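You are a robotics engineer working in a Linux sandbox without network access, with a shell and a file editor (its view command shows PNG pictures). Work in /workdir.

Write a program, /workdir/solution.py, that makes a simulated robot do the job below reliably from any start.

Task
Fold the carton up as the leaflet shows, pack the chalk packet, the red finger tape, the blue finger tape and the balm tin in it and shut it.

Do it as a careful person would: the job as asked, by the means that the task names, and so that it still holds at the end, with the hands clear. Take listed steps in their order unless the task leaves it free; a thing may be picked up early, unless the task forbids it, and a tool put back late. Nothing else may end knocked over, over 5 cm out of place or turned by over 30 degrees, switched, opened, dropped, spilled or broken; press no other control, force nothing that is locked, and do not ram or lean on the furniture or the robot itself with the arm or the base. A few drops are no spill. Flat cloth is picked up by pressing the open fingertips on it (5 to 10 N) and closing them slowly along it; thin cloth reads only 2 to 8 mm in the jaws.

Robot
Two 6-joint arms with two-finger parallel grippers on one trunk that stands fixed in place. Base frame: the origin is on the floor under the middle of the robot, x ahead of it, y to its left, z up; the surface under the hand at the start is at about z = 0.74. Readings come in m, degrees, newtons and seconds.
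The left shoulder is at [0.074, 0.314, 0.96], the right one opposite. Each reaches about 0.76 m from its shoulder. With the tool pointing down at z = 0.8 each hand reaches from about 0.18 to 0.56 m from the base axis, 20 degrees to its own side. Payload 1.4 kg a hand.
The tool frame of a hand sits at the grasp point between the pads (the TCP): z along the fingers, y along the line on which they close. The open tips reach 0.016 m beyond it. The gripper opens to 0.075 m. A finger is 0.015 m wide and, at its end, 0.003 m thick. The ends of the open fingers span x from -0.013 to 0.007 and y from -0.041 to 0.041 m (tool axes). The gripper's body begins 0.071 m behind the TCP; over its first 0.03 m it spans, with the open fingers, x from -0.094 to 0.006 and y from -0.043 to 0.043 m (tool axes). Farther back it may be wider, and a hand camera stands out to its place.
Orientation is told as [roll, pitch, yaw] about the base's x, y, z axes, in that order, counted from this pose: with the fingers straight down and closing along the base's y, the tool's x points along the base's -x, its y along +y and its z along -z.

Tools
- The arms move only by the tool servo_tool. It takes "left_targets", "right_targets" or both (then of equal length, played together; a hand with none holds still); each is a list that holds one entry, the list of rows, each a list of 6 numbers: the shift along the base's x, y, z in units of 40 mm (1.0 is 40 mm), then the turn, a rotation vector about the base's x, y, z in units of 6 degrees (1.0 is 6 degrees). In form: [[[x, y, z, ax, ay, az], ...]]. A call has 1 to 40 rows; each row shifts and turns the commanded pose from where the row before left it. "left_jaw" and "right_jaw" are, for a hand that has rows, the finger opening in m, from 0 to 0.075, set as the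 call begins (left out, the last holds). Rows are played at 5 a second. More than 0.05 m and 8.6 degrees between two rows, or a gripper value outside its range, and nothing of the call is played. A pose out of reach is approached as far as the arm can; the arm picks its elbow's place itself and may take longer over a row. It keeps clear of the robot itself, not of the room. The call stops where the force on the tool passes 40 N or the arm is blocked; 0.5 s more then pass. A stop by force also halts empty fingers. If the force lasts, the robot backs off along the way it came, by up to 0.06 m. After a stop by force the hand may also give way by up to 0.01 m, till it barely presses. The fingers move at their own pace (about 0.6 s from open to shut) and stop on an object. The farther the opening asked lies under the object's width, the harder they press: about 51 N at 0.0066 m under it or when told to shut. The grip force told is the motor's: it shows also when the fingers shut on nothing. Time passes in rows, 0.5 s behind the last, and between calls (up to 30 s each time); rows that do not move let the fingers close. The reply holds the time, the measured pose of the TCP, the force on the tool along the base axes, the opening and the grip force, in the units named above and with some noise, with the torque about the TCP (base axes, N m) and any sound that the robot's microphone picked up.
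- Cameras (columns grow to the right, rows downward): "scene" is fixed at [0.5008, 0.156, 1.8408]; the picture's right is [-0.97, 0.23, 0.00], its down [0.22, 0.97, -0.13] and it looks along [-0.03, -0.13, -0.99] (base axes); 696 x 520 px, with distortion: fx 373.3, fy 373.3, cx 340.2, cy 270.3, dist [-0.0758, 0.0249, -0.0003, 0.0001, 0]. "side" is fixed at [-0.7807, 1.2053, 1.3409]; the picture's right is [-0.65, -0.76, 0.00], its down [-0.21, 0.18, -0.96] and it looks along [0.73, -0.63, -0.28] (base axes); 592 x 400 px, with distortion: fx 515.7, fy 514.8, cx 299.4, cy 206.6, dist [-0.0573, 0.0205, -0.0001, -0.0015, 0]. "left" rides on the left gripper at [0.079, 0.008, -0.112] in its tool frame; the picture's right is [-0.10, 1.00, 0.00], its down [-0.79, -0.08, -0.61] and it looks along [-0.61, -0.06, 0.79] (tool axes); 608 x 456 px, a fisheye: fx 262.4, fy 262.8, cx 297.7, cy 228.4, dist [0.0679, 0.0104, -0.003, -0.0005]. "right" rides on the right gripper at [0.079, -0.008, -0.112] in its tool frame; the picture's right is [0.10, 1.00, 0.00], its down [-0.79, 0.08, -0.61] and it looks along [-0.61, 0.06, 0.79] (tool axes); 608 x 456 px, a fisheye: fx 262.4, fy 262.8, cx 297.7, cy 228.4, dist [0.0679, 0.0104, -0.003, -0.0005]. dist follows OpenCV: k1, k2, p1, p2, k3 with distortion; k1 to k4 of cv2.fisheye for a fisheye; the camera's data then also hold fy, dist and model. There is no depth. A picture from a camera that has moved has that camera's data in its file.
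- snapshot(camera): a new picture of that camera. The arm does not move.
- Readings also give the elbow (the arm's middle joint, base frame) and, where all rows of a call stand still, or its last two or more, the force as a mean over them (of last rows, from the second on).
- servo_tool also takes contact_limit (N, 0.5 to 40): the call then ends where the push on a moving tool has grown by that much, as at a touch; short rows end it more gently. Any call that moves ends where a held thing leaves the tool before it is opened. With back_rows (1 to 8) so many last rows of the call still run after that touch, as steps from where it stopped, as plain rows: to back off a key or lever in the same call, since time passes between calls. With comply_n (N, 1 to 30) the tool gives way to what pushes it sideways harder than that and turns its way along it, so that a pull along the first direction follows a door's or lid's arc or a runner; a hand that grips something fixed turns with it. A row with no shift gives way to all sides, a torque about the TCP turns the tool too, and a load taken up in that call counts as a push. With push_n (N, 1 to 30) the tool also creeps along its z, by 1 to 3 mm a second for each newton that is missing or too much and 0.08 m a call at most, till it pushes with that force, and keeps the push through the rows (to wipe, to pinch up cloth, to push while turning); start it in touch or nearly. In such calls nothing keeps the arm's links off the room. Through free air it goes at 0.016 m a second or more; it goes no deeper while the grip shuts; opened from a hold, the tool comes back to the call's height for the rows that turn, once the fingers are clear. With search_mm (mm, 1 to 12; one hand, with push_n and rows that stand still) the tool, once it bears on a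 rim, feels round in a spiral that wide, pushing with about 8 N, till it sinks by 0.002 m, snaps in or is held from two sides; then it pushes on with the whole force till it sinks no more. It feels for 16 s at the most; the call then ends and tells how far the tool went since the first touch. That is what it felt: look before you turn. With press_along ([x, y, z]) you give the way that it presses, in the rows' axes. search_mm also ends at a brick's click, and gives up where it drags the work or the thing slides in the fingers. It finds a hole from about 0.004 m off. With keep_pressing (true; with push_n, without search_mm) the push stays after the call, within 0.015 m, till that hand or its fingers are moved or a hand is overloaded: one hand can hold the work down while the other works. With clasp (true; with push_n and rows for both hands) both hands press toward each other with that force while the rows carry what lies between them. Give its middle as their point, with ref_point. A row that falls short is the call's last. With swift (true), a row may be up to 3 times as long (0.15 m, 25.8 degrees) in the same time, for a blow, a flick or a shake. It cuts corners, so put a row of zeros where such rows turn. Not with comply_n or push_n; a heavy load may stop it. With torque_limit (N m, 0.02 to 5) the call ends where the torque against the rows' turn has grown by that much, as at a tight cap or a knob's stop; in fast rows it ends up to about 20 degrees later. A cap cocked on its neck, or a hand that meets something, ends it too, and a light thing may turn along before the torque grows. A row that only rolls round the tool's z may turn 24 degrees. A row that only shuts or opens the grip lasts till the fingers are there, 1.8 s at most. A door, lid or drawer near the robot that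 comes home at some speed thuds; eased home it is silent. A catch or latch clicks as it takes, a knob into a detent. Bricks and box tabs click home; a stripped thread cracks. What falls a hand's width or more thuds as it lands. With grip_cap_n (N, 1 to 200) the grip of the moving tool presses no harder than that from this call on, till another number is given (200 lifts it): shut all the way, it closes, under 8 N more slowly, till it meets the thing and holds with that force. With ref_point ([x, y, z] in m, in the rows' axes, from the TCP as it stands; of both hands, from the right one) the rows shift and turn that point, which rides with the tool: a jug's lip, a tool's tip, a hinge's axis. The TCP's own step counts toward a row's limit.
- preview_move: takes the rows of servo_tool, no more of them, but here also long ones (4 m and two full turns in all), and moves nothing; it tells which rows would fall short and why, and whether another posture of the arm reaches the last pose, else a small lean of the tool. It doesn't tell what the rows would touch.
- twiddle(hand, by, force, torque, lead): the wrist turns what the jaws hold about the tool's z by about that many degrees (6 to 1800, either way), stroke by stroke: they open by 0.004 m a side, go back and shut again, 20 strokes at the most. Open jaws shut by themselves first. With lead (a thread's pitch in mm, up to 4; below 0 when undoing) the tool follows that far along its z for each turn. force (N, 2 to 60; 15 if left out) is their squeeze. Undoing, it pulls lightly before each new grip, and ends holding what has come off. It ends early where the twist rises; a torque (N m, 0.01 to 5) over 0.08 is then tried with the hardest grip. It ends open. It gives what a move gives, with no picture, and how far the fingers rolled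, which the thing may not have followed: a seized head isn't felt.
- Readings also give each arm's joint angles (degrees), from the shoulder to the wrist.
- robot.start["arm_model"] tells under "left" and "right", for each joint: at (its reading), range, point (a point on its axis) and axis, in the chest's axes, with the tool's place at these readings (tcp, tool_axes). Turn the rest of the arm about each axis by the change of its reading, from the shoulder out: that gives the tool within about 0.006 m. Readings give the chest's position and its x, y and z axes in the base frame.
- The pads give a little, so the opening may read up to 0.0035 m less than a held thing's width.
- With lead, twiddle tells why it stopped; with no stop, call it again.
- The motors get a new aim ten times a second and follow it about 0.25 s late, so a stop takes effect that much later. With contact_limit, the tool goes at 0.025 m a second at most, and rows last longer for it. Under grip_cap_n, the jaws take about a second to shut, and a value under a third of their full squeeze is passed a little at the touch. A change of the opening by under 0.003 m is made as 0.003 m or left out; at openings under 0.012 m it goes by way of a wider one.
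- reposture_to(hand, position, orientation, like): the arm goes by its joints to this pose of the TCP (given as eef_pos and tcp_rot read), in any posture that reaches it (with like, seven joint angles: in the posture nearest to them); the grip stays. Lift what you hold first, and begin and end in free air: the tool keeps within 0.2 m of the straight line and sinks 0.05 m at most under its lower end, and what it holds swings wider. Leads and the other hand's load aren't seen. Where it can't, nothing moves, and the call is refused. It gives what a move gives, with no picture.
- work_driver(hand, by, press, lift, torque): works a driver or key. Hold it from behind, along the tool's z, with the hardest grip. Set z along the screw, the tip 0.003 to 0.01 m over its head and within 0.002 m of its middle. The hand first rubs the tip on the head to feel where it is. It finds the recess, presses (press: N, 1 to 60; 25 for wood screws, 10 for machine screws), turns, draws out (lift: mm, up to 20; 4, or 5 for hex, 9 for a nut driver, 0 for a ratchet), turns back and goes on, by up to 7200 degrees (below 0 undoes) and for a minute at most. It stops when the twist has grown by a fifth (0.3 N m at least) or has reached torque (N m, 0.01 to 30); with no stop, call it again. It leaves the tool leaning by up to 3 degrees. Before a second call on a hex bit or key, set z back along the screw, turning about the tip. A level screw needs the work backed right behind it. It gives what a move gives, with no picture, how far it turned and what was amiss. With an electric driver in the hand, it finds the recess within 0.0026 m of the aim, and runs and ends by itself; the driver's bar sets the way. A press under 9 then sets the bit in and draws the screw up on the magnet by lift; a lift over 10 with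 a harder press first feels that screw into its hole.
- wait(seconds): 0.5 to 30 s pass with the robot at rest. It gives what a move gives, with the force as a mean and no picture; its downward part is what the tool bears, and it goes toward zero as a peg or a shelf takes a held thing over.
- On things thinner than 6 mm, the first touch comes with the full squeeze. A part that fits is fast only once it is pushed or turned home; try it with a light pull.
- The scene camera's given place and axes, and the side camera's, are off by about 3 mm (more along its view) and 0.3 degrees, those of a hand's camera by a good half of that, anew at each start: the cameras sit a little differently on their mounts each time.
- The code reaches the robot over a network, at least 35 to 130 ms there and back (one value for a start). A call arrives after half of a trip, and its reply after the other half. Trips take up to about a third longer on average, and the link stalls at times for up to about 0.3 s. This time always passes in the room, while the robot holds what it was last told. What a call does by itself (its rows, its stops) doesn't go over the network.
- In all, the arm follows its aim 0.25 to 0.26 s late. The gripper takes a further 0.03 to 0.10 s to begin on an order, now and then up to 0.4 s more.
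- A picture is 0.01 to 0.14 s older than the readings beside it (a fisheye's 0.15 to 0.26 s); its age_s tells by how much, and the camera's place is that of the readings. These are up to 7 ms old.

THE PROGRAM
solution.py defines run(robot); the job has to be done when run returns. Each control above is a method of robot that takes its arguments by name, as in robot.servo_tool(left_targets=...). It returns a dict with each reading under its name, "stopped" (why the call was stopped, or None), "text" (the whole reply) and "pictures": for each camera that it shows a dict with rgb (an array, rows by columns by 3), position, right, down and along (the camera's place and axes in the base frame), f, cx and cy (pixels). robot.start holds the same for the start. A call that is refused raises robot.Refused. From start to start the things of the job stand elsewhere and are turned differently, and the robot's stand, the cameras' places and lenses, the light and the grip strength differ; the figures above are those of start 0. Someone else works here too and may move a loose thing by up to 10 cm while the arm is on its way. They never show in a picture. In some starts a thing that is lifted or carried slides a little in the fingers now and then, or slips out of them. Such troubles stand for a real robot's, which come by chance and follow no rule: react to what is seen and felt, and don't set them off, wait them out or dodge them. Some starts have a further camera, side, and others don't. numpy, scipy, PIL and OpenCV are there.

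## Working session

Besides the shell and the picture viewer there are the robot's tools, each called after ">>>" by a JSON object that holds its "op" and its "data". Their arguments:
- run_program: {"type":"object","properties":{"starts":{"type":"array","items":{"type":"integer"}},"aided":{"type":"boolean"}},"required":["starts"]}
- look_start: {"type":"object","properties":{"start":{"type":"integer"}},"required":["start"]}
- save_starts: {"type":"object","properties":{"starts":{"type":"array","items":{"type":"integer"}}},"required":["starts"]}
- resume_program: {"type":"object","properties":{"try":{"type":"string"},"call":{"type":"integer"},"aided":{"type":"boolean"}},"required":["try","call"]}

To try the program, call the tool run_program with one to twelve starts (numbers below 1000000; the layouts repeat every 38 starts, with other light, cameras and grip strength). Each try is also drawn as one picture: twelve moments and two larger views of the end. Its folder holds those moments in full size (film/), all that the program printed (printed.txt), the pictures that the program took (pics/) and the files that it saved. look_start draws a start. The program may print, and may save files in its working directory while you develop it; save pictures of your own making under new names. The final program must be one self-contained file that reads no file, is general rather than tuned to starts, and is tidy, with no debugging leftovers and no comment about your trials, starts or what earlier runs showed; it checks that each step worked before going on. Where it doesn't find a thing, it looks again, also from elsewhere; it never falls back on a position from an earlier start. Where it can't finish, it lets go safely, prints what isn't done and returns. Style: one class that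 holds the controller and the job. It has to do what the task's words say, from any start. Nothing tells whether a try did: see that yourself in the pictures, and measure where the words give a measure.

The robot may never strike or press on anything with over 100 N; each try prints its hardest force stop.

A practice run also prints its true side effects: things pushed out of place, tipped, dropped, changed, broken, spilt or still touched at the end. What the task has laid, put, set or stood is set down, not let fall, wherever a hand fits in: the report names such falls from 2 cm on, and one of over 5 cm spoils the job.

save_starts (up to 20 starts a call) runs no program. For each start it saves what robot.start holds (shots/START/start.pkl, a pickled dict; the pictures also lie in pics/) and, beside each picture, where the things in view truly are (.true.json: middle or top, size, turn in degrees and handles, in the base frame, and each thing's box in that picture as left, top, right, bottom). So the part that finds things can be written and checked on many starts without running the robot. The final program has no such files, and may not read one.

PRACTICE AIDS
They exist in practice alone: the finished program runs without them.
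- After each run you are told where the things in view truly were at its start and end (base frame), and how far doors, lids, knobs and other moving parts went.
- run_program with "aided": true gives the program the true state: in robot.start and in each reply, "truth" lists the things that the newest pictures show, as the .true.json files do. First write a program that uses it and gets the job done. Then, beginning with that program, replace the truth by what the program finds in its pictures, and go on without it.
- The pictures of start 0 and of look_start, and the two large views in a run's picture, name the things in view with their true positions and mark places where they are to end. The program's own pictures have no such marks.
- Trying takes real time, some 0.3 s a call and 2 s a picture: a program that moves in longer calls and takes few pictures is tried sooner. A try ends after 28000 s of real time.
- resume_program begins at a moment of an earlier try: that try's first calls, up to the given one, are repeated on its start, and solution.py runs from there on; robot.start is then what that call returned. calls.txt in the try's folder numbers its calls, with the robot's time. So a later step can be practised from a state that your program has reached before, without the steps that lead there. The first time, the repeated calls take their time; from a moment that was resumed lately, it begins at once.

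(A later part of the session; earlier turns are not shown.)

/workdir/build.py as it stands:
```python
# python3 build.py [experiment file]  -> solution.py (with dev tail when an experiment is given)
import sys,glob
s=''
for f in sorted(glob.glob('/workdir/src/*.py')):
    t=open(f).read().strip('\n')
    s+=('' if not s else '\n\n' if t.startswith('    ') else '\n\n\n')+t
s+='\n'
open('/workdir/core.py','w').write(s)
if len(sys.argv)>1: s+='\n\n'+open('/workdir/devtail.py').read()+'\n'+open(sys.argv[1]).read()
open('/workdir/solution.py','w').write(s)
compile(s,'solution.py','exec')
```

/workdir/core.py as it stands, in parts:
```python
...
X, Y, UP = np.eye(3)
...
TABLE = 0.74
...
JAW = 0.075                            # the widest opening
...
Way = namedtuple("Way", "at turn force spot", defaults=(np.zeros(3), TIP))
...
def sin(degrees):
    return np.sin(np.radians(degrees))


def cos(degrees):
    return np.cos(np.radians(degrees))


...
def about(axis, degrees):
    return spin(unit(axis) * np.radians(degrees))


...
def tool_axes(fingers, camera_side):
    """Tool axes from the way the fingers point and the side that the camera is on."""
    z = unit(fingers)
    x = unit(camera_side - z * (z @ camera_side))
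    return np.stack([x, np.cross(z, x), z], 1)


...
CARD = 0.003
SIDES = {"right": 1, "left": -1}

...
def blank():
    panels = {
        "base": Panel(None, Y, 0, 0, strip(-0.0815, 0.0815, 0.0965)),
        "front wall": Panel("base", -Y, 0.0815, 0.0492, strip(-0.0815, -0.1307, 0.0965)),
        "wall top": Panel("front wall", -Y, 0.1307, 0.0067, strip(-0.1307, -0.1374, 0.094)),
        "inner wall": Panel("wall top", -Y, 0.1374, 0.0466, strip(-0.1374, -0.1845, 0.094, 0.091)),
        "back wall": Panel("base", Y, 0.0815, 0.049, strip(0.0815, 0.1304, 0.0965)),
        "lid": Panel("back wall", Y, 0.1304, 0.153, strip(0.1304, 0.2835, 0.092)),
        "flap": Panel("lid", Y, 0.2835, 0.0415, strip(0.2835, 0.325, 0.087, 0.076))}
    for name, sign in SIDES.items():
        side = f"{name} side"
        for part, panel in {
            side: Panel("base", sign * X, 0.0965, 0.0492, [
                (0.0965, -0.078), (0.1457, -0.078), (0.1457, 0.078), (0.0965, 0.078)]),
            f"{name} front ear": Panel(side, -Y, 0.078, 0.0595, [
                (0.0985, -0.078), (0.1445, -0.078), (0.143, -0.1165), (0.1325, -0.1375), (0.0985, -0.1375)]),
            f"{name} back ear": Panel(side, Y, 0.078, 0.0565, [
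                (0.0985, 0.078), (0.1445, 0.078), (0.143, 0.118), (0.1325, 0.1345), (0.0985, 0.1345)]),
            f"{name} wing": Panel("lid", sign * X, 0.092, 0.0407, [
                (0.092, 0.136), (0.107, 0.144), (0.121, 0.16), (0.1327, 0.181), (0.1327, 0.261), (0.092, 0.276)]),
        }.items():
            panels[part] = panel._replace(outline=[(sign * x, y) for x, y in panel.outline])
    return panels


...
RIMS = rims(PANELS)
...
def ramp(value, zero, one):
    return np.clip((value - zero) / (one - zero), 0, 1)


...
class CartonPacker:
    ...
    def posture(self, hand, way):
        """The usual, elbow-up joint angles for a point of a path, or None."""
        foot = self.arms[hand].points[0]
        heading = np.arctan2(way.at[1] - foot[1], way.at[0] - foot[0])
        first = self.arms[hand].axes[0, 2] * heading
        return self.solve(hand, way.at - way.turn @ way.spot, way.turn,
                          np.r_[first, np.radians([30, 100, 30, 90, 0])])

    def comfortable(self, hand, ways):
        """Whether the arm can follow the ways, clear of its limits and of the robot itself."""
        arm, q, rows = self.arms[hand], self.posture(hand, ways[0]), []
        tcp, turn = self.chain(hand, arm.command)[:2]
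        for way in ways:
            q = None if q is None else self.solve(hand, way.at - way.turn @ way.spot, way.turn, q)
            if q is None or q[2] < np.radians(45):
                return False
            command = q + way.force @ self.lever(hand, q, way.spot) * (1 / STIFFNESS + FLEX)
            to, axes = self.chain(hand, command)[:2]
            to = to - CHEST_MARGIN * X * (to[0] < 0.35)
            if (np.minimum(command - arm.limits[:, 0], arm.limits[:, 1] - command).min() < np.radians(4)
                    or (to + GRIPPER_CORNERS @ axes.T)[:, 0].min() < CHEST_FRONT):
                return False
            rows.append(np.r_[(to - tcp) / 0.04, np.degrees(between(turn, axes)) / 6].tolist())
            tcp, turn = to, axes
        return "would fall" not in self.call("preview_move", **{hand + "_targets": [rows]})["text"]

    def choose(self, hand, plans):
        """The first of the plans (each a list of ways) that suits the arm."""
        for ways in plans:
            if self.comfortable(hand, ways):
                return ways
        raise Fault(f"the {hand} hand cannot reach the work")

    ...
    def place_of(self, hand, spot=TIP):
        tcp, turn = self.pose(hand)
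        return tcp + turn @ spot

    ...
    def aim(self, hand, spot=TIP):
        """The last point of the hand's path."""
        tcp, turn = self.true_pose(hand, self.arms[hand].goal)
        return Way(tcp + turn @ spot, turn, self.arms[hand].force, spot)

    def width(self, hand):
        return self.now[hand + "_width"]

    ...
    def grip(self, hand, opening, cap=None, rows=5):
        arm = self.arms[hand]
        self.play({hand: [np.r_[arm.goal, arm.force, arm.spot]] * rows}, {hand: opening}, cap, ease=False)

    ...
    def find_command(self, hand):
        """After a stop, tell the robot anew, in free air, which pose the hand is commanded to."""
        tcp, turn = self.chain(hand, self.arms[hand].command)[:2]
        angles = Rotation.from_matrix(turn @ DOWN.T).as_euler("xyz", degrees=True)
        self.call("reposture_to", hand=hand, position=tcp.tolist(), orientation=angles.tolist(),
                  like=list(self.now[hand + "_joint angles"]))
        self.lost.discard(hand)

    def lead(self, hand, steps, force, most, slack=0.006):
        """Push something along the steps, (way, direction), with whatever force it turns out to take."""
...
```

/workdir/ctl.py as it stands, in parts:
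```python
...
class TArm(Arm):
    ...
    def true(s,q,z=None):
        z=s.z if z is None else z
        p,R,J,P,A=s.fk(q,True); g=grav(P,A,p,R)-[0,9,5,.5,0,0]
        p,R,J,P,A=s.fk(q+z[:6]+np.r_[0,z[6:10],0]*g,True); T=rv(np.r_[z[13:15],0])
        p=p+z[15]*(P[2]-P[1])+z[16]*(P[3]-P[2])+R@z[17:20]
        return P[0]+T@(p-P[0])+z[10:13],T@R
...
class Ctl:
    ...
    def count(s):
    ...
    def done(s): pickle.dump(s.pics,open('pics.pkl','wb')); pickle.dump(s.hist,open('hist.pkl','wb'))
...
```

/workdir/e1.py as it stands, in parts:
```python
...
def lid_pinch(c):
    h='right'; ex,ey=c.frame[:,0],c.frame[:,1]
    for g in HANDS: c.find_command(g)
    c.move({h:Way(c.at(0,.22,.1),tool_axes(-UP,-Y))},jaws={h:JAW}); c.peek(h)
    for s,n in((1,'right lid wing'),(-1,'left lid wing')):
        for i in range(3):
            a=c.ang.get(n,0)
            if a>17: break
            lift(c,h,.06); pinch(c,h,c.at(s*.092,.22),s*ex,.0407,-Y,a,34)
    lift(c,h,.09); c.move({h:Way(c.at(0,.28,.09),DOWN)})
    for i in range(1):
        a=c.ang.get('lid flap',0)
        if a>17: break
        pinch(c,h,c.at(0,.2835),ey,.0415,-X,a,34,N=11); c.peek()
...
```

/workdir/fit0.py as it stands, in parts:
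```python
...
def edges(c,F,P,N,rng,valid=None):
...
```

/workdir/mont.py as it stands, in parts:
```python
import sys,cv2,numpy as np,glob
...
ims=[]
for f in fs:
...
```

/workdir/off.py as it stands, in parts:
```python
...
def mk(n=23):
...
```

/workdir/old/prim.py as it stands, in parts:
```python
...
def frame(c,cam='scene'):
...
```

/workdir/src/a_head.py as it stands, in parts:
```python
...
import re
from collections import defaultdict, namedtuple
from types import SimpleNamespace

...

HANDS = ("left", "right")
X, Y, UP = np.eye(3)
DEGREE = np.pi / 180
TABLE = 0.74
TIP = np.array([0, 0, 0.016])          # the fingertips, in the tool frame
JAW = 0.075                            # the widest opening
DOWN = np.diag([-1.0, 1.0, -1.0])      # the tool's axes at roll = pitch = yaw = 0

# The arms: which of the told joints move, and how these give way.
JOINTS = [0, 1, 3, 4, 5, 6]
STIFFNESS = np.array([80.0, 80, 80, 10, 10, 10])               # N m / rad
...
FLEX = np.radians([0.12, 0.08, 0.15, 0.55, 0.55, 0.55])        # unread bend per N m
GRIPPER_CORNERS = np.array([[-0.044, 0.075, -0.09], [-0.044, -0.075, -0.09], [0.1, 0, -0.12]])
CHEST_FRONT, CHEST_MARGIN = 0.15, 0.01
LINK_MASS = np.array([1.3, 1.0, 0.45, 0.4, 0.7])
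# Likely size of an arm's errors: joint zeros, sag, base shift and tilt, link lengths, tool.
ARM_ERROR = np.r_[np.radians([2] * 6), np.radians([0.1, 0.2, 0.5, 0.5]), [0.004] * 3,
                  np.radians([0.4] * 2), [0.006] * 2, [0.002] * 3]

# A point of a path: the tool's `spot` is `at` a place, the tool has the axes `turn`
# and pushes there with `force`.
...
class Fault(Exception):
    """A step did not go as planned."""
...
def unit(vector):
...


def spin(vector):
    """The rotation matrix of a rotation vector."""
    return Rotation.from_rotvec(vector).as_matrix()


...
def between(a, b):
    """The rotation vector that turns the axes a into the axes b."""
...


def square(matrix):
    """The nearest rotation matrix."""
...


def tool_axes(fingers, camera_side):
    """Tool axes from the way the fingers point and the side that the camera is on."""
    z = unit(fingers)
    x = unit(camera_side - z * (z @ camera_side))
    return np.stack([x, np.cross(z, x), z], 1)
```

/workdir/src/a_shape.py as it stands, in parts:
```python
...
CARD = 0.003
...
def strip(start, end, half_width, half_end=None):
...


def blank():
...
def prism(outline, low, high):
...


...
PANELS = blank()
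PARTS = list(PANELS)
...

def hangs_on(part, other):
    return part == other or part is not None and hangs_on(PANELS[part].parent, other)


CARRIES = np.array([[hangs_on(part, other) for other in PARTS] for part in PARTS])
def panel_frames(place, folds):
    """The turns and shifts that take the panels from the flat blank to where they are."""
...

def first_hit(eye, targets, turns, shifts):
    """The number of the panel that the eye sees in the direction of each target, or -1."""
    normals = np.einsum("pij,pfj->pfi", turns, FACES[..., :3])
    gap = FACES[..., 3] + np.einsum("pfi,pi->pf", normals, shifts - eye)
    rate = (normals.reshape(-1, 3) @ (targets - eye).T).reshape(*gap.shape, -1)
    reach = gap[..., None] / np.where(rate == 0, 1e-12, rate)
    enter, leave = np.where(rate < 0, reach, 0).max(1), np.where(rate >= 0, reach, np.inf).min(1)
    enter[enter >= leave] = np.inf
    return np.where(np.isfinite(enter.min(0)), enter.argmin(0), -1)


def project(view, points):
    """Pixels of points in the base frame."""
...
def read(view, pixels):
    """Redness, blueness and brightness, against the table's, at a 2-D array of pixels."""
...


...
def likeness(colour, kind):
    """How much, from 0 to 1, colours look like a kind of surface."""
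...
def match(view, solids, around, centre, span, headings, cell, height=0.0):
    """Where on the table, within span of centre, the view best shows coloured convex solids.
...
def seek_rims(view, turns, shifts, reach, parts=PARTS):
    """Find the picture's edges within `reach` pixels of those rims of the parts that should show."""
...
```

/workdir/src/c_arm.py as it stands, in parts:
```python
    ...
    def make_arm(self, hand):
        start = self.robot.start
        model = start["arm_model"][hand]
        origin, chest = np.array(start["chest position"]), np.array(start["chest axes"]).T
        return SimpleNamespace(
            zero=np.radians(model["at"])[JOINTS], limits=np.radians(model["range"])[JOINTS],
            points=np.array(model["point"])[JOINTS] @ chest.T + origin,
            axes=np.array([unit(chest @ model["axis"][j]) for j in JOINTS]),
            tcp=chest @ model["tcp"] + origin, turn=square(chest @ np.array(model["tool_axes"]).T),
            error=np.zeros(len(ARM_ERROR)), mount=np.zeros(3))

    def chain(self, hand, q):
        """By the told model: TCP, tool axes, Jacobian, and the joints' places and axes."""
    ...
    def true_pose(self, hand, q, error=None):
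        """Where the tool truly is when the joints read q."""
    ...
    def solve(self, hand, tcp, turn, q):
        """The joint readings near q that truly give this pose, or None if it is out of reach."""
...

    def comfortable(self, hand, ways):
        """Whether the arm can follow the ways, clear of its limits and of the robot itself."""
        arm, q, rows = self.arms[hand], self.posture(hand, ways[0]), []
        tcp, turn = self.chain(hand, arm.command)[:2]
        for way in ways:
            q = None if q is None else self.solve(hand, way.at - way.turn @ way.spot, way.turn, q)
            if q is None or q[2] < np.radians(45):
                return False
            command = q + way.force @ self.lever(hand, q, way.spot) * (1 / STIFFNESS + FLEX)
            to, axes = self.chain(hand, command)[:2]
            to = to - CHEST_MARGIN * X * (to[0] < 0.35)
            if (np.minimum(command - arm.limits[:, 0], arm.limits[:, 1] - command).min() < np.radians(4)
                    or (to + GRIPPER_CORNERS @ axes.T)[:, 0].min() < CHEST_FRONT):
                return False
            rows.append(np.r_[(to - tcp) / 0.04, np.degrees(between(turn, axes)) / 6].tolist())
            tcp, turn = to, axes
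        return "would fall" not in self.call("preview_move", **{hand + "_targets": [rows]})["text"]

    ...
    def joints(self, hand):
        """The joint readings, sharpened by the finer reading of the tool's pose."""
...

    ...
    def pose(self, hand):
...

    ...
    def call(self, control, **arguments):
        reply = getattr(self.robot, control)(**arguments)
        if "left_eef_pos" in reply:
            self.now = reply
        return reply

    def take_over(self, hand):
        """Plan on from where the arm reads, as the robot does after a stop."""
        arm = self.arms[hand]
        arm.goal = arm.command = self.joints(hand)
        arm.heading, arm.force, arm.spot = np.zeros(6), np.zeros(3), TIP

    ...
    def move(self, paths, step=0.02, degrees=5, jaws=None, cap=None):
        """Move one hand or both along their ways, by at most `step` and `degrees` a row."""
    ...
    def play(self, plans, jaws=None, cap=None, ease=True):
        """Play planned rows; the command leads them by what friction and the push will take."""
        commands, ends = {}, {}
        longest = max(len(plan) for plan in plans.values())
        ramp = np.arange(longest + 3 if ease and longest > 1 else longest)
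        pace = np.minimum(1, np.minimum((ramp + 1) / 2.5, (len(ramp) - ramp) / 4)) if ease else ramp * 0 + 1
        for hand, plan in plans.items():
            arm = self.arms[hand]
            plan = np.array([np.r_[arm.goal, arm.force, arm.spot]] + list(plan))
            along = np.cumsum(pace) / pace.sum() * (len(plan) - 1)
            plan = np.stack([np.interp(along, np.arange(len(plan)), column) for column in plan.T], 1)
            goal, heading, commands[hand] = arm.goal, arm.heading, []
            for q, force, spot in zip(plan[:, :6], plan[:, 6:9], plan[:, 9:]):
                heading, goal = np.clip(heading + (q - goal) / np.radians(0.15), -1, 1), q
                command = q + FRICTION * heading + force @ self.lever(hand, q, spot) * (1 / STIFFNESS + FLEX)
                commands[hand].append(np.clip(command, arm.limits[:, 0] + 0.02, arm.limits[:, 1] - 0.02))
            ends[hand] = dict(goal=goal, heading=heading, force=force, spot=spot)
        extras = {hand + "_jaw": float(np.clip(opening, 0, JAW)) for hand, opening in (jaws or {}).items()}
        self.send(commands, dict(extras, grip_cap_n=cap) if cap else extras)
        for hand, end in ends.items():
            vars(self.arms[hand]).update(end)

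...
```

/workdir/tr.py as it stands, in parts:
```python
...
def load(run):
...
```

```bash
cd /workdir && cat > t1.py <<'EOF'
from off import *
c=mk(19)
def slant(camera,lean=0,way=np.zeros(3),tilt=0): return about(np.cross(UP,camera),lean)@tool_axes(way*sin(tilt)-UP*cos(tilt),camera)
b=c.arms['left'].points[0]
for lean in(0,15,25,45,48):
    o=[]
    for r in np.arange(.45,.8,.005):
        w=Way(np.r_[b[0]+r,b[1],TABLE+.006],slant(-X,lean)); q=c.posture('left',w)
        if q is None: break
        o.append(f'{r:.3f}:{np.degrees(q[2]):.0f}')
    print(lean,o[-8:], np.degrees(c.posture('left',w._replace(at=w.at-.02*X))).round())
EOF
python3 t1.py; python3 - <<'EOF'
import json
for n in (5,19,31,37,32):
    T=json.load(open(f'/workdir/shots/{n}/pics/000_scene.true.json'))['things']
    print(n,[(t['name'][:5],t['centre'][:2]) for t in T if t['name'] in('finger tape','balm tin','chalk packet')])
EOF
cd /workdir; python3 mont.py m1.png 3 0.8 shots/{5,19,16}/pics/*scene.png
```

```text
0 ['0.455:57', '0.460:53', '0.465:50', '0.470:46', '0.475:42', '0.480:37', '0.485:31', '0.490:19'] [-0. 71. 42. 67. 90. -0.]
15 ['0.520:58', '0.525:55', '0.530:52', '0.535:48', '0.540:44', '0.545:40', '0.550:34', '0.555:27'] [-0. 70. 44. 51. 90. -0.]
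25 ['0.565:58', '0.570:55', '0.575:52', '0.580:48', '0.585:44', '0.590:40', '0.595:34', '0.600:27'] [-0. 71. 44. 40. 90. -0.]
45 ['0.650:57', '0.655:54', '0.660:51', '0.665:47', '0.670:43', '0.675:38', '0.680:32', '0.685:22'] [-0. 76. 43. 16. 90. -0.]
48 ['0.660:58', '0.665:54', '0.670:51', '0.675:48', '0.680:44', '0.685:39', '0.690:33', '0.695:25'] [-0. 77. 44. 12. 90. -0.]
5 [('chalk', [0.544, 0.345]), ('finge', [0.403, 0.393]), ('finge', [0.755, -0.293]), ('balm ', [0.596, -0.269])]
19 [('chalk', [0.736, 0.405]), ('finge', [0.445, 0.372]), ('finge', [0.502, -0.229]), ('balm ', [0.742, -0.264])]
31 [('chalk', [0.554, 0.34]), ('finge', [0.389, 0.342]), ('finge', [0.725, -0.406]), ('balm ', [0.482, -0.338])]
37 [('chalk', [0.718, 0.278]), ('finge', [0.608, 0.305]), ('finge', [0.657, -0.414]), ('balm ', [0.423, -0.341])]
32 [('chalk', [0.646, 0.322]), ('finge', [0.436, 0.466]), ('finge', [0.49, -0.347]), ('balm ', [0.713, -0.293])]
```

View /workdir/m1.png

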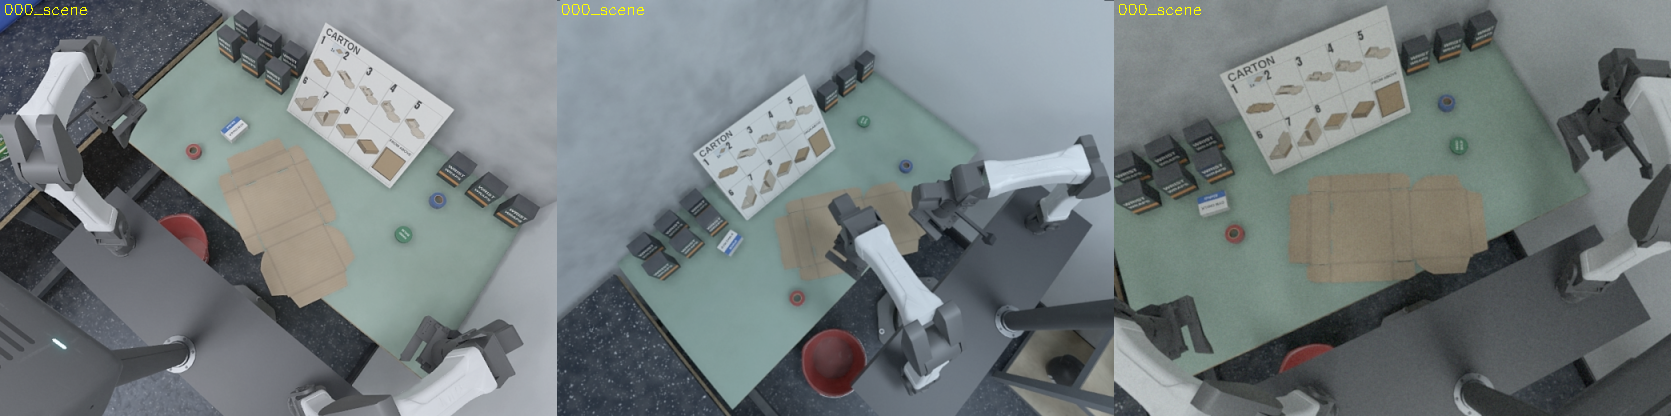

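```bash
cd /workdir && python3 - <<'EOF'
import re
def sub(f,a,b):
    s=open(f).read(); assert s.count(a)==1,(f,a,s.count(a)); open(f,'w').write(s.replace(a,b))
h='src/a_head.py'
sub(h,'from collections import defaultdict, namedtuple\n','from collections import namedtuple\nfrom itertools import product\n')
sub(h,'HANDS = ("left", "right")\n','HANDS = {"left": 1, "right": -1}       # and the sign of y on their side\n')
sub(h,'CHEST_FRONT, CHEST_MARGIN','''HULL = np.array([[x, y * sign, z] for sign in (1, -1) for x, y, z in (
    (0, 0.041, 0.016), (-0.094, 0.043, -0.071), (-0.044, 0.062, -0.09), (0.1, 0.018, -0.12), (-0.044, 0.04, -0.24))])
CHEST_FRONT, CHEST_MARGIN''')
sub(h,'''np.radians([0.1, 0.2, 0.5, 0.5]), [0.004] * 3,''','''np.radians([0.1, 0.2, 0.5, 0.5]), [0.01, 0.01, 0.004],''')
sub(h,'def spin(vector):','''def wrap(degrees):
    return (degrees + 180) % 360 - 180


def spin(vector):''')
sub(h,'''def tool_axes(fingers, camera_side):
    """Tool axes from the way the fingers point and the side that the camera is on."""
    z = unit(fingers)
    x = unit(camera_side - z * (z @ camera_side))
    return np.stack([x, np.cross(z, x), z], 1)
''','''def slant(camera, lean=0, way=X, tilt=0):
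    """Tool axes with the camera on a given side and the fingers down.

    The fingers then swing toward `way` by `tilt`, and away from the camera's side by `lean`.
    """
    z = unit(way * sin(tilt) - UP * cos(tilt))
    x = unit(camera - z * (z @ camera))
    return about(np.cross(UP, camera), lean) @ np.stack([x, np.cross(z, x), z], 1)


def finger(turn, side, opening):
    """In the tool frame, the tip of the finger that lies toward `side`."""
    return TIP + Y * np.sign(turn[:, 1] @ side) * opening / 2


def hull(way):
    """The outermost points of the hand."""
    return way.at + (HULL - way.spot) @ way.turn.T


def raised(way, level):
    """The way, without its push, lifted till no part of the hand is under the level."""
    return Way(way.at + UP * max(0, level - hull(way)[:, 2].min()), way.turn, spot=way.spot)


def rising(out, angle):
    """The direction of card that lay along `out` and is folded up by the angle."""
    return out * cos(angle) + UP * sin(angle)
''')
s='src/a_shape.py'
sub(s,'''def hangs_on(part, other):''','''def disc(radius):
    return [(radius * cos(angle), radius * sin(angle)) for angle in range(0, 360, 20)]


def ring(colour):
    return [(colour, prism(disc(0.024), 0, 0.02)), ("ground", prism(disc(0.0135), 0.02, 0.02))]


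# The things to pack; a slot is given in the base frame's axes, from the middle of the carton.
Item = namedtuple("Item", "solids height radius round hand slot")
ITEMS = {
    "red finger tape": Item(ring("red"), 0.02, 0.024, True, "left", (0.042, -0.03)),
    "chalk packet": Item([("white", prism(strip(-0.025, 0.025, 0.0375), 0, 0.024)),
                          ("blue", prism(strip(-0.025, -0.008, 0.0375), 0.024, 0.024))],
                         0.024, 0.045, False, "left", (-0.036, -0.029)),
    "blue finger tape": Item(ring("blue"), 0.02, 0.024, True, "right", (-0.038, 0.033)),
    "balm tin": Item([("green", prism(disc(0.025), 0, 0.02))], 0.02, 0.025, True, "right", (0.038, 0.033))}


def hangs_on(part, other):''')
sub(s,'''def first_hit(''','''def card_solids(folds):
    """The carton as coloured solids, in its own frame."""
    turns, shifts = panel_frames(np.zeros(3), folds)
    return [("card", prism(panel.outline, 0, CARD) @ turn.T + shift - TABLE * UP)
            for panel, turn, shift in zip(PANELS.values(), turns, shifts)]


def first_hit(''')
a='src/c_arm.py'
sub(a,'''error=np.zeros(len(ARM_ERROR)), mount=np.zeros(3))''','''error=np.zeros(len(ARM_ERROR)), mount=np.zeros(3), post=None)''')
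sub(a,'def comfortable(self, hand, ways):','def comfortable(self, hand, ways, elbow=40):')
sub(a,'if q is None or q[2] < np.radians(45):','if q is None or q[2] < np.radians(elbow) or hull(way)[:, 1].min() < self.wall + 0.005:')
sub(a,'''        commands, ends = {}, {}
''','''        commands, ends = {}, {}
''')
sub(a,'''        ramp = np.arange(longest + 3 if ease and longest > 1 else longest)
        pace = np.minimum(1, np.minimum((ramp + 1) / 2.5, (len(ramp) - ramp) / 4)) if ease else ramp * 0 + 1''','''        beat = np.arange(longest + 3 if ease and longest > 1 else longest)
        pace = np.minimum(1, np.minimum((beat + 1) / 2.5, (len(beat) - beat) / 4)) if ease else np.ones(longest)''')
sub(a,'ends[hand] = dict(goal=goal, heading=heading, force=force, spot=spot)','ends[hand] = dict(goal=goal, heading=heading, force=force, spot=spot, post=None)')
sub(a,'''            self.now = reply
''','''            self.now = reply
        self.clicks += sum(heard.count("click") for heard in re.findall(r"heard:.*", reply["text"]))
''')
sub(a,'''        arm.heading, arm.force, arm.spot = np.zeros(6), np.zeros(3), TIP''','''        arm.heading, arm.force, arm.spot, arm.post = np.zeros(6), np.zeros(3), TIP, None''')
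EOF
grep -h "heard" runs/0[4-6]*/texts.txt | sed -E 's/.*(heard.{0,80}).*/\1/' | sort | uniq -c | head; grep -h -A12 "servo_tool" runs/068*/texts.txt | head -22 | cut -c1-400
cat > src/b_class.py <<'EOF'
class CartonPacker:
    """The controller and the job."""

    def __init__(self, robot):
        self.robot, self.now = robot, robot.start
        self.arms = {hand: self.make_arm(hand) for hand in HANDS}
        self.lost = set()                       # hands whose commanded pose the robot has changed by itself
        self.clicks = 0
        self.table_colour = {}                  # as each camera sees it
        self.wall = -np.inf                     # y of the wall on the right, once it is seen
        self.place = None                       # of the carton: x, y, heading
        self.folds = dict.fromkeys(PARTS, 0.0)
        self.items = {}                         # name: place
        for hand in HANDS:
            self.take_over(hand)

    def steps(self):
        return [("finding the carton and the things", self.get_bearings),
                ("making room", self.make_room),
                ("folding the sides up", self.fold_sides),
                ("folding the ears in", self.fold_ears),
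                ("folding the front wall up and rolling it in", self.fold_front),
                ("creasing the lid's wings and flap", self.crease_lid),
                ("folding the back wall up", self.fold_back),
                ("packing", self.pack),
                ("shutting the lid", self.shut)]

    def work(self):
        """Do the steps in order, and leave the hands clear whatever comes of them."""
        steps = self.steps()
        for number, (_, step) in enumerate(steps):
            try:
                step()
            except Fault as fault:
                print(f"Gave up, as {fault}. Not done:", "; ".join(name for name, _ in steps[number:]))
                break
        self.recover()

    def persist(self, failure, look, done, act, tries=4):
        """Look, and act till a look shows that it is done; `act` gets the number of its try."""
        for attempt in range(tries + 1):
            try:
                look()
                if done():
                    return
                if attempt < tries:
                    act(attempt)
            except (Fault, self.robot.Refused) as fault:
                print("Trying again:", fault)
                self.recover()
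        raise Fault(failure)
EOF
cat > src/d_see.py <<'EOF'
    # ------------------------------------------------------------------ seeing

    def view(self, camera):
        """A new picture, with its colours taken against the table's and the camera's true place."""
        picture = self.call("snapshot", camera=camera)["pictures"][camera]
        light = np.log(cv2.GaussianBlur(picture["rgb"].astype(np.float32), (0, 0), 0.7) + 2)
        colour = np.dstack([light[..., 0] - light[..., 1], light[..., 2] - light[..., 1], light.mean(2)])
        table = colour[(colour[..., 0] < -0.1) & (colour[..., 1] < 0.04) & (colour[..., 2] > 4)]
        if len(table) > 3000:
            self.table_colour[camera] = np.median(table, 0)
        view = SimpleNamespace(
            colour=colour - self.table_colour.get(camera, TABLE_COLOUR), eye=np.array(picture["position"], float),
            axes=square(np.array([picture[way] for way in ("right", "down", "along")]).T),
            focal=np.array([picture["f"], picture.get("fy", picture["f"])]),
            centre=np.array([picture["cx"], picture["cy"]]),
            dist=picture.get("dist", [0] * 5), fisheye=picture.get("model") == "fisheye")
        if camera in HANDS:
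            read_tcp, read_turn = self.chain(camera, self.joints(camera))[:2]
            tcp, turn = self.pose(camera)
            view.eye = tcp + turn @ (read_turn.T @ (view.eye - read_tcp) + self.arms[camera].mount)
            view.axes = turn @ read_turn.T @ view.axes
        return view

    def fit(self, view, place, folds, doubt, reaches, parts=PARTS):
        """Shift the camera, the carton and its folds till the rims of the parts lie on the picture's edges.

        `doubt` tells how far each may be off: the camera's place and axes, the carton's place and
        heading, the folds that are not flat. Returns the new place and folds, and whether they fit well.
        """
        sigma = np.repeat(doubt * np.array([1, DEGREE, 1, DEGREE, DEGREE]), [3, 3, 2, 1, len(PARTS)])
        sigma[9:] *= [folds[part] != 0 for part in PARTS]
        moved = np.zeros(len(sigma))
        for reach in reaches:
            turns, shifts = panel_frames(place, folds)
            seen = seek_rims(view, turns, shifts, reach, parts)
            if seen is None:
                return place, folds, False
            axes = np.einsum("pij,pj->pi", turns, [np.cross(panel.outward, UP) for panel in PANELS.values()])
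            pivots = shifts + np.einsum("pij,pj->pi", turns, [
                panel.outward * panel.crease + UP * CARD / 2 for panel in PANELS.values()])
            swing = (np.cross(seen.points[:, None] - pivots, seen.across[:, None]) * axes).sum(2)
            jacobian = seen.scale[:, None] * sigma * np.c_[
                -seen.across, -np.cross(seen.points - view.eye, seen.across), seen.across[:, :2],
                np.cross(seen.points - shifts[0], seen.across)[:, 2], swing * CARRIES[seen.owner]]
            step, trust = np.zeros(len(sigma)), seen.found * seen.weight
            for spread in reach / 2, reach / 3, reach / 5, reach / 5:
                weight = trust / (1 + ((seen.offset - jacobian @ step) / spread) ** 2) ** 2 / 2
                step = np.linalg.solve(jacobian.T @ (jacobian * weight[:, None]) + np.eye(len(sigma)),
                                       jacobian.T @ (weight * seen.offset) - moved)
            agree = trust @ (abs(seen.offset - jacobian @ step) < 1.2)
            moved, step = moved + step, step * sigma
            view.eye, view.axes = view.eye + step[:3], spin(step[3:6]) @ view.axes
            place = place + step[6:9] / [1, 1, DEGREE]
            folds = {part: folds[part] + change / DEGREE for part, change in zip(PARTS, step[9:])}
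        self.quality = agree, agree / (1e-9 + seen.weight @ np.maximum(seen.clear, seen.found))
        return place, folds, agree > max(50, 0.45 * seen.weight @ np.maximum(seen.clear, seen.found))

    def find_fold(self, view, place, folds, part, span, parts):
        """The angle of the part, within the span, at which the parts' rims agree best with the picture."""
        def score(angle):
            seen = seek_rims(view, *panel_frames(place, {**folds, part: angle}), 2, parts)
            return seen.weight @ (seen.found * (1 - (seen.offset / 3) ** 2) - 0.4 * seen.clear) if seen else 0
        return max(np.arange(span[0], span[1] + 1, 2.0), key=score)

    def note(self, view, unsure):
        """Take the carton's place and folds from a hand's view; `unsure` gives spans for folds that have changed."""
        sure = [part for part in PARTS if not any(hangs_on(part, other) for other in unsure)]
        camera = view.eye, view.axes
        for wide in False, True:
            place = self.place
            if wide:
                place = match(view, card_solids(self.folds), "table", place, 0.12,
                              place[2] + np.arange(-30, 31, 3), 0.004)[1]
            view.eye, view.axes = camera
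            place, folds, _ = self.fit(view, place, self.folds, [0.001, 0.2, 0.015, 4, 2], (16, 10, 6, 3), sure)
            waiting = list(unsure)
            while waiting:
                part = waiting.pop(0)
                parts = [other for other in PARTS if hangs_on(other, part)
                         and not any(hangs_on(other, later) for later in waiting)]
                folds[part] = self.find_fold(view, place, folds, part, unsure[part], parts)
            view.eye, view.axes = camera
            place, folds, good = self.fit(view, place, folds, [0.001, 0.2, 0.005, 1, 4], (6, 4, 3, 2))
            if good:
                self.place, self.folds = place, folds
                return
        self.place = self.find_carton(self.overview())
        raise Fault("the carton does not look as expected")

    def overview(self):
        """Two views of the scene camera; the arms hide different parts of the table in them."""
        views = []
        for aside in 0.13, HOME[1]:
            for hand in HANDS:
                self.rise(hand, TABLE + 0.19)
            self.move({hand: Way(np.r_[HOME[0], aside * side, TABLE + 0.19], DOWN) for hand, side in HANDS.items()},
                      step=0.03, degrees=7)
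            views.append(self.view("scene"))
        return views

    def find_carton(self, views):
        solids = card_solids(self.folds)
        found = [(*match(view, solids, "table", TABLE_MIDDLE, (0.25, 0.3), np.arange(0, 360, 4), 0.008), view)
                 for view in views]
        score, place, view = max(found, key=lambda entry: entry[0])
        if score < 0.5:
            raise Fault("the carton is not to be seen")
        return self.fit(view, place, self.folds, [0, 0, 0.02, 5, 0], (6, 3, 2))[0]

    def find_item(self, view, name, centre, span, cell):
        """The item's place, if the view shows it within the span of the centre."""
        item = ITEMS[name]
        score, place = match(view, item.solids, "ground", centre, span,
                             [0] if item.round else np.arange(0, 360, 10), cell, item.height)
        if score > 0.6:
            return match(view, item.solids, "ground", place, 3 * cell,
                         place[2] + ([0] if item.round else np.arange(-8, 9, 2)), cell / 2, item.height)
        return 0, None

    def find_items(self, views, names):
        for name in names:
            score, place = max((self.find_item(view, name, TABLE_MIDDLE, (0.36, 0.62), 0.003) for view in views),
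                               key=lambda entry: entry[0])
            self.items.pop(name, None)
            if score > 0.65:
                self.items[name] = place

    def survey(self):
        """Find the blank, the things, the table's near edge, the wall on the right and the leaflet's foot."""
        views = self.overview()
        self.place = self.find_carton(views)
        self.find_items(views, ITEMS)
        colours = [read(view, project(view, TABLE_GRID)) for view in views]
        table, card, white = (np.max([cv2.blur(likeness(colour, kind), (3, 3)) for colour in colours], 0) > 0.6
                              for kind in ("table", "card", "white"))
        patches = cv2.connectedComponents(cv2.dilate((table | card).astype(np.uint8), np.ones((3, 3))))[1]
        self.ground = patches == np.bincount(patches[table]).argmax()
        x, y = TABLE_GRID[..., 0], TABLE_GRID[..., 1]
        table &= self.ground
        self.edge = np.percentile(np.where(table, x, 1).min(0)[abs(y[0]) < 0.45], 20) - 0.005
        self.wall = np.percentile(np.where(table, y, 0).min(1)[abs(x[:, 0] - self.edge - 0.25) < 0.2], 20) - 0.005
        self.leaflet = TABLE_GRID[white & ~self.ground & (x > self.place[0] + 0.15) & (abs(y) < 0.24)]

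    def plan_work(self):
        """Choose where the carton is folded, with its lid to the nearer side, and which hand takes which end."""
        lid_left = cos(self.place[2]) > 0
        self.front, self.back = ("right", "left") if lid_left else ("left", "right")
        self.near = -1 if lid_left else 1       # the side of the carton's own x that faces the robot
        self.foot = np.percentile(self.leaflet[:, 0][self.leaflet[:, 0] < self.leaflet[:, 0].min() + 0.04], 5) \
            if len(self.leaflet) else np.inf
        y = max(-0.055, self.wall + 0.44) if lid_left else max(0.055, self.wall + 0.535)
        x = max(np.clip(self.foot - 0.16, 0.39, 0.4), self.edge + 0.085)
        self.bench = np.array([x, y, 0 if lid_left else 180])
        self.far_bench = np.r_[np.clip(self.foot - 0.155, 0.35, x), self.bench[1:]]

    def calibrate(self, hand):
        """Learn how the arm is off its told model, from its camera's views of the flat blank."""
        arm, side, sights = self.arms[hand], HANDS[hand], []
        spread = np.random.default_rng(0)

        def misfit(error):
            poses = [self.true_pose(hand, q, error * ARM_ERROR) for q, _, _ in sights]
            return np.r_[np.ravel([np.r_[(tcp - at) / 0.001, between(axes, turn) / (0.25 * DEGREE)]
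                                   for (at, axes), (_, tcp, turn) in zip(poses, sights)]), error]

        for _ in range(200):
            x, y, z, roll, lean, tilt = spread.uniform([-0.1, -0.08, 0.06, -25, 0, -25], [0.11, 0.22, 0.13, 115, 30, 45])
            camera = about(UP, -side * roll) @ -X
            way = Way(np.r_[self.bench[:2] + [x, side * y], TABLE], slant(camera, lean, side * np.cross(UP, camera), tilt))
            way = raised(way, TABLE + z)
            if (hull(way) @ [1, 0, -0.3]).max() + 0.3 * TABLE > self.foot - 0.03 or not self.comfortable(hand, [way], 55):
                continue
            self.move({hand: way}, step=0.025, degrees=7)
            view = self.view(hand)
            tcp, turn = self.pose(hand)
            eye, axes = view.eye, view.axes
            if len(sights) < 4:
                seen = match(view, card_solids(self.folds), "table", self.place, 0.07,
                             self.place[2] + np.arange(-12, 13, 2), 0.004)[1]
                twist = about(UP, self.place[2] - seen[2])
                view.eye, view.axes = np.r_[self.place[:2], 0] + twist @ (eye - np.r_[seen[:2], 0]), twist @ axes
            good = self.fit(view, self.place, self.folds, [0.01, 3, 0, 0, 0], (20, 14, 10, 6, 3, 2))[2]
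            if good:
                twist = view.axes @ axes.T
                sights.append((self.joints(hand) - FLEX * self.load(hand), view.eye + twist @ (tcp - eye), twist @ turn))
            if good and len(sights) in (1, 4, 10, SIGHTS):
                result = least_squares(misfit, arm.error / ARM_ERROR, loss="soft_l1", f_scale=1.5, max_nfev=20)
                arm.error = result.x * ARM_ERROR
            if len(sights) == SIGHTS:
                self.misfit = result.fun[:-len(ARM_ERROR)].reshape(-1, 6)
                return np.sqrt(np.mean(result.fun[:-len(ARM_ERROR)] ** 2)) < 2
        return False

    def get_bearings(self):
        def learn(_):
            self.survey()
            self.plan_work()
            for hand in HANDS:
                learnt[hand] = self.calibrate(hand)
                self.withdraw(hand)
        learnt = dict.fromkeys(HANDS, False)
        self.persist("the cameras do not agree on where the carton is", lambda: None,
                     lambda: all(learnt.values()), learn, 3)
EOF
python3 - <<'EOF'
def sub(f,a,b):
    s=open(f).read(); assert s.count(a)==1,(f,a,s.count(a)); open(f,'w').write(s.replace(a,b))
sub('/workdir/src/a_head.py','TABLE = 0.74\n','''TABLE = 0.74
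TABLE_MIDDLE = np.array([0.5, 0.05])   # of the part that is searched
TABLE_GRID = np.stack(np.meshgrid(np.arange(0.1, 1, 0.005), np.arange(-0.75, 0.75, 0.005), TABLE,
                                  indexing="ij"), -1)[:, :, 0]
TABLE_COLOUR = np.float32([-0.16, -0.07, 4.7])     # logarithms: red and blue over green, brightness
HOME = np.array([0.29, 0.34, 0.88])    # where the left hand waits; the right one opposite
''')
sub('/workdir/src/a_head.py','''# A point of a path''','''SIGHTS = 20                            # views from which these are learnt

# A point of a path''')
EOF
```

```text
      1 heard: click, click
757 servo_tool time: 934.6
left_eef_pos: [0.4304, 0.1263, 0.7913]
left_tcp_rot: [-54.4, -0.7, -0.9]
left_wrist_force: [0.2, 0.8, 23.9]
left_torque: [-0.17, -0.11, -0.02]
left_width: 0.0
left_gripper_force: 41.9
left_joint angles: [5.4, 49.7, 0.0, 96.1, 27.4, 35.9, 7.6]
left_elbow: [0.2799, 0.2791, 1.131]
right_eef_pos: [0.3794, -0.2853, 0.8341]
right_tcp_rot: [43.9, 2.5, -0.7]
right_wrist_force: [-0.5, 0.2, 2.2]
right_torque: [-0.01, 0.03, 0.04]
--
759 servo_tool time: 936.6
left_eef_pos: [0.4302, 0.1262, 0.7913]
left_tcp_rot: [-54.5, -0.6, -0.9]
left_wrist_force: [0.0, 0.4, 23.8]
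left_torque: [-0.17, -0.05, 0.02]
left_width: 0.0
left_gripper_force: 41.6
left_joint angles: [5.4, 49.7, 0.0, 96.2, 27.4, 35.8, 7.6]
```

```bash
cd /workdir && cat > src/e_about.py <<'EOF'
    # ------------------------------------------------------------------ getting about the carton

    def at(self, x, y, z=0.0):
        """A point given in the carton's frame."""
        return np.r_[self.place[:2], TABLE] + about(UP, self.place[2]) @ [x, y, z]

    @property
    def lidward(self):
        return about(UP, self.place[2]) @ Y

    @property
    def robotward(self):
        return about(UP, self.place[2]) @ X * self.near

    def outward(self, hand):
        """From the carton toward the end that the hand works at."""
        return self.lidward if hand == self.back else -self.lidward

    def other(self, hand):
        return self.front if hand == self.back else self.back

    def clearance(self, start, end):
        """The level at which a hand passes over all that stands near the line between two points."""
        turns, shifts = panel_frames(self.place, self.folds)
        owner = RIMS[:, 6].astype(int)
        points = np.einsum("nij,nj->ni", turns[owner], RIMS[:, :3]) + shifts[owner] - start * [1, 1, 0]
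        run = (end - start)[:2]
        nearest = np.clip(points[:, :2] @ run / max(run @ run, 1e-9), 0, 1)[:, None] * run
        return points[np.linalg.norm(points[:, :2] - nearest, axis=1) < 0.11, 2].max(initial=TABLE + 0.025) + 0.025

    def rise(self, hand, level):
        """Stop pushing, and lift the hand to the level."""
        here = self.aim(hand, self.arms[hand].spot)
        if here.force.any() or hull(here)[:, 2].min() < level - 0.004:
            self.move({hand: [raised(here, 0), raised(here, level)]})

    def travel(self, hand, way, jaw=None):
        """Go over the top of everything to a point of a path, and come down on it."""
        level = self.clearance(self.aim(hand).at, way.at)
        self.rise(hand, level)
        above = raised(way, level)
        self.move({hand: above}, step=0.03, degrees=7, **({} if jaw is None else dict(jaws={hand: jaw}, cap=200)))
        if above.at[2] > way.at[2] or way.force.any():
            self.move({hand: way}, step=0.012)

    def withdraw(self, hand):
        home = HOME * [1, HANDS[hand], 1]
        if np.linalg.norm((self.aim(hand).at - home)[:2]) > 0.01:
            self.travel(hand, Way(home, DOWN))

    def recover(self):
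        """Let go of the card and get both hands up and out of each other's way, from wherever they are."""
        for hand in sorted(HANDS, key=lambda hand: self.arms[hand].post is not None):
            try:
                if hand in self.lost:
                    self.take_over(hand)
                if 0.002 < self.width(hand) < JAW - 0.005:
                    self.grip(hand, JAW, cap=200)
                self.rise(hand, TABLE + 0.13)
                if hand in self.lost:
                    self.find_command(hand)
                if self.place is not None:
                    self.withdraw(hand)
            except (Fault, self.robot.Refused) as fault:
                print(f"The {hand} hand could not draw back:", fault)

    def hold(self, hand, spot, tilt, force):
        """Hold the carton down at a spot of its frame, with shut fingers that slant in from the hand's end."""
        if self.arms[hand].post != spot:
            turn = slant(self.robotward, 0, -self.outward(hand), tilt)
            self.travel(hand, Way(self.at(*spot) + 0.006 * UP, turn), 0)
            self.move({hand: Way(self.at(*spot), turn, -force * UP)}, step=0.004)
            self.arms[hand].post = spot

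    def look(self, hand, spot, camera, unsure):
        """Look at a spot of the carton's frame from a side, and note what has changed."""
        point = self.at(*spot)
        self.travel(hand, raised(Way(point, slant(camera, 15)), max(TABLE + 0.09, self.clearance(point, point))), JAW)
        self.note(self.view(hand), unsure)

    def bring(self, goal):
        """Slide the carton to a place under a fingertip of each hand."""
        def miss():
            return np.r_[goal[:2] - self.place[:2], wrap(goal[2] - self.place[2])]

        def drag(_):
            places = [self.place + miss() * part for part in np.linspace(0, 1, 2 + int(abs(miss()[2]) / 8))]
            paths = {}
            for hand, y in (self.front, -0.06), (self.back, 0.19):
                x = np.clip((self.at(0, y)[0] - goal[0]) * self.near * 0.6, -0.06, 0.06)
                points = [np.r_[place[:2], TABLE] + about(UP, place[2]) @ [x, y, CARD] for place in places]
                pull = unit(points[-1] - points[0]) * 5.5
                paths[hand] = self.choose(hand, ([Way(point, slant(-X, lean), pull - 12 * UP) for point in points]
                                                 for lean in (0, 12, 24)))
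                self.travel(hand, Way(points[0] + 0.003 * UP, paths[hand][0].turn), 0)
            self.move({hand: ways[0]._replace(force=-12 * UP) for hand, ways in paths.items()}, step=0.004)
            starts = {hand: self.place_of(hand) - ways[0].at for hand, ways in paths.items()}
            self.move(paths, step=0.008)
            lags = {hand: (ways[-1].at + starts[hand] - self.place_of(hand)) * [1, 1, 0] for hand, ways in paths.items()}
            self.move({hand: ways[-1]._replace(force=ways[-1].force + 150 * lags[hand]) for hand, ways in paths.items()})
            ends = {hand: Way(np.r_[self.place_of(hand)[:2], TABLE + CARD], ways[0].turn) for hand, ways in paths.items()}
            self.move({hand: [way._replace(force=-12 * UP), way, raised(way, TABLE + 0.08)] for hand, way in ends.items()})
            self.place = self.place + 0.9 * miss()

        self.persist("the carton does not slide into place",
                     lambda: self.look(self.front, (0, -0.06), self.outward(self.front), {}),
                     lambda: (abs(miss()) < [0.006, 0.012, 2.5]).all(), drag, 7)
EOF
cat > src/f_fold.py <<'EOF'
    # ------------------------------------------------------------------ folding

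    def crease(self, part, shift, camera):
        """The crease of a part whose parent lies flat, `shift` (x, y) along from its middle."""
        panel = PANELS[part]
        return Crease(self.at(*(panel.outward * panel.crease)[:2] + shift, CARD / 2),
                      about(UP, self.place[2]) @ panel.outward, panel.width, camera)

    def start_fold(self, hand, crease, angle, squeeze):
        """Bend flat card up: one finger holds it down behind the crease, the other takes its edge, the hand rolls."""
        def plan(lean):
            turns = [slant(crease.camera, lean, crease.out, roll) for roll in (-2.2, 12, 23, 34)]
            return [Way(foot, turn, -26 * UP, finger(turn, -crease.out, JAW + 0.002)) for turn in turns]

        def heel(opening):
            return finger(level, -crease.out, opening + 0.002)

        def claw():
            return self.place_of(hand, finger(level, crease.out, self.width(hand))) @ crease.out

        foot = crease.at - crease.out * (JAW - crease.width * cos(angle) - 0.005) + CARD / 2 * UP
        level, *rolls = (way.turn for way in self.choose(hand, map(plan, (0, 12, 22))))
        self.travel(hand, Way(foot + 0.006 * UP, level, spot=heel(JAW)), JAW)
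        for share, force in (0.3, 12), (0.85, 26):
            spot = heel(JAW * share)
            self.move({hand: Way(foot + level @ (spot - heel(JAW)), level, -force * UP, spot)}, step=0.004)
        for opening in 0.068, 0.063, 0.058:
            before = claw()
            self.grip(hand, opening, cap=200, rows=2)
            if before - claw() < 0.0025:
                break
        self.grip(hand, 0.035, cap=squeeze, rows=2)
        foot = np.r_[self.place_of(hand, heel(self.width(hand)))[:2], TABLE + CARD]
        for turn in rolls:
            self.move({hand: Way(foot, turn, -26 * UP - 3 * crease.out, heel(self.width(hand) - 0.002))},
                      degrees=2, jaws={hand: 0.035})
            if self.width(hand) < crease.width - 0.003:
                break
        self.move({hand: Way(foot, turn, -5 * UP, heel(self.width(hand)))}, jaws={hand: JAW}, cap=200)
        self.move({hand: [Way(foot + 0.004 * UP, turn, spot=heel(JAW)), Way(foot + 0.06 * UP, rolls[0], spot=heel(JAW))]})

    def swing(self, hand, crease, start, end, press=0, seconds=0, tilt=7, leans=(15, 25), opening=JAW):
        """Push started card over its crease with the outer finger's pad, and press it there for a while."""
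        def contact(angle):
            inset = min(np.interp(angle, [60, 110], [0.010, 0.012]), crease.width * sin(min(angle, 90)) - 0.002)
            if angle < 86 - tilt:
                return crease.at + rising(out, angle) * crease.width - inset * (UP + out * sin(tilt))
            return crease.at + rising(out, angle) * (crease.width - inset) - rising(out, angle + 90) * CARD / 2

        def plan(lean):
            turn = slant(crease.camera, lean, -out, tilt)
            spot = finger(turn, out, opening) + 0.002 * X
            return [Way(contact(start) + out * 0.012, turn, spot=spot)] + [
                Way(contact(angle), turn, -rising(out, angle) * 5 * ramp(angle, 75, 35), spot) for angle in angles]

        out, last = crease.out, end - 15 * (press > 0)
        angles = np.linspace(start, last, 2 + int((last - start) / 16))
        first, touch, *ways = self.choose(hand, map(plan, leans))
        self.travel(hand, first, opening)
        self.move({hand: touch}, step=0.01)
        self.lead(hand, [(way, rising(out, angle + 90)) for way, angle in zip(ways, angles[1:])],
                  0.21 / crease.width * ramp(start, 95, 45), 8 if press else 12)
        if press:
            self.move({hand: first._replace(at=contact(end), force=unit(rising(out, end + 90) - UP) * press)}, step=0.004)
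        if seconds:
            self.call("wait", seconds=seconds)
        back = [crease.at + rising(out, angle) * (crease.width - 0.008) - rising(out, angle + 90) * CARD
                for angle in np.arange(end, 85, -12)]
        self.move({hand: [first._replace(at=at) for at in back + [crease.at + out * 0.012 + UP * 0.08]]}, step=0.015)

    def fold_sides(self):
        self.fold_side(-self.near)
        self.bring(self.bench)
        self.fold_side(self.near)

    def fold_side(self, sign):
        """Card springs back, so a side is folded well past upright, harder each time, till it stays."""
        hand, name = self.front, SIDE_NAMES[sign]
        side, press = f"{name} side", 11

        def act(attempt):
            nonlocal press
            crease, angle = self.crease(side, (0, -0.023), self.outward(hand)), self.folds[side]
            if angle < 17:
                self.withdraw(self.back)
                self.start_fold(hand, crease, angle, 11 + attempt)
                return
            press = min(20, press + np.clip(0.4 * (89 - angle), 1, 3) * (angle > 70))
            self.hold(self.back, (0, 0.065, CARD), 30, 22)
            self.swing(hand, crease, min(angle, 75), 150, press, 15)

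        unsure = {side: (0, 110), f"{name} front ear": (-50, 10), f"{name} back ear": (-50, 10)}
        self.persist(f"the {side} does not stay up",
                     lambda: self.look(hand, (0.03 * sign, -0.05), self.outward(hand), unsure),
                     lambda: self.folds[side] > 86, act, 9)

    def fold_ears(self):
        for hand in self.back, self.front:
            self.withdraw(self.other(hand))
            for sign in self.near, -self.near:
                self.fold_ear(hand, sign)

    def fold_ear(self, hand, sign):
        back = hand == self.back
        ear = f"{SIDE_NAMES[sign]} {'back' if back else 'front'} ear"
        end, gap = 1 if back else -1, 0.014

        def act(_):
            nonlocal gap
            self.hold(self.other(hand), *(((0, -0.05, CARD), 30, 15) if back else ((0, 0.108, CARD), 30, 24)))
            corner = self.at(sign * 0.0965, end * 0.078)
            axes = self.outward(hand), -sign * self.near * self.robotward
            if self.folds[ear] < 30:
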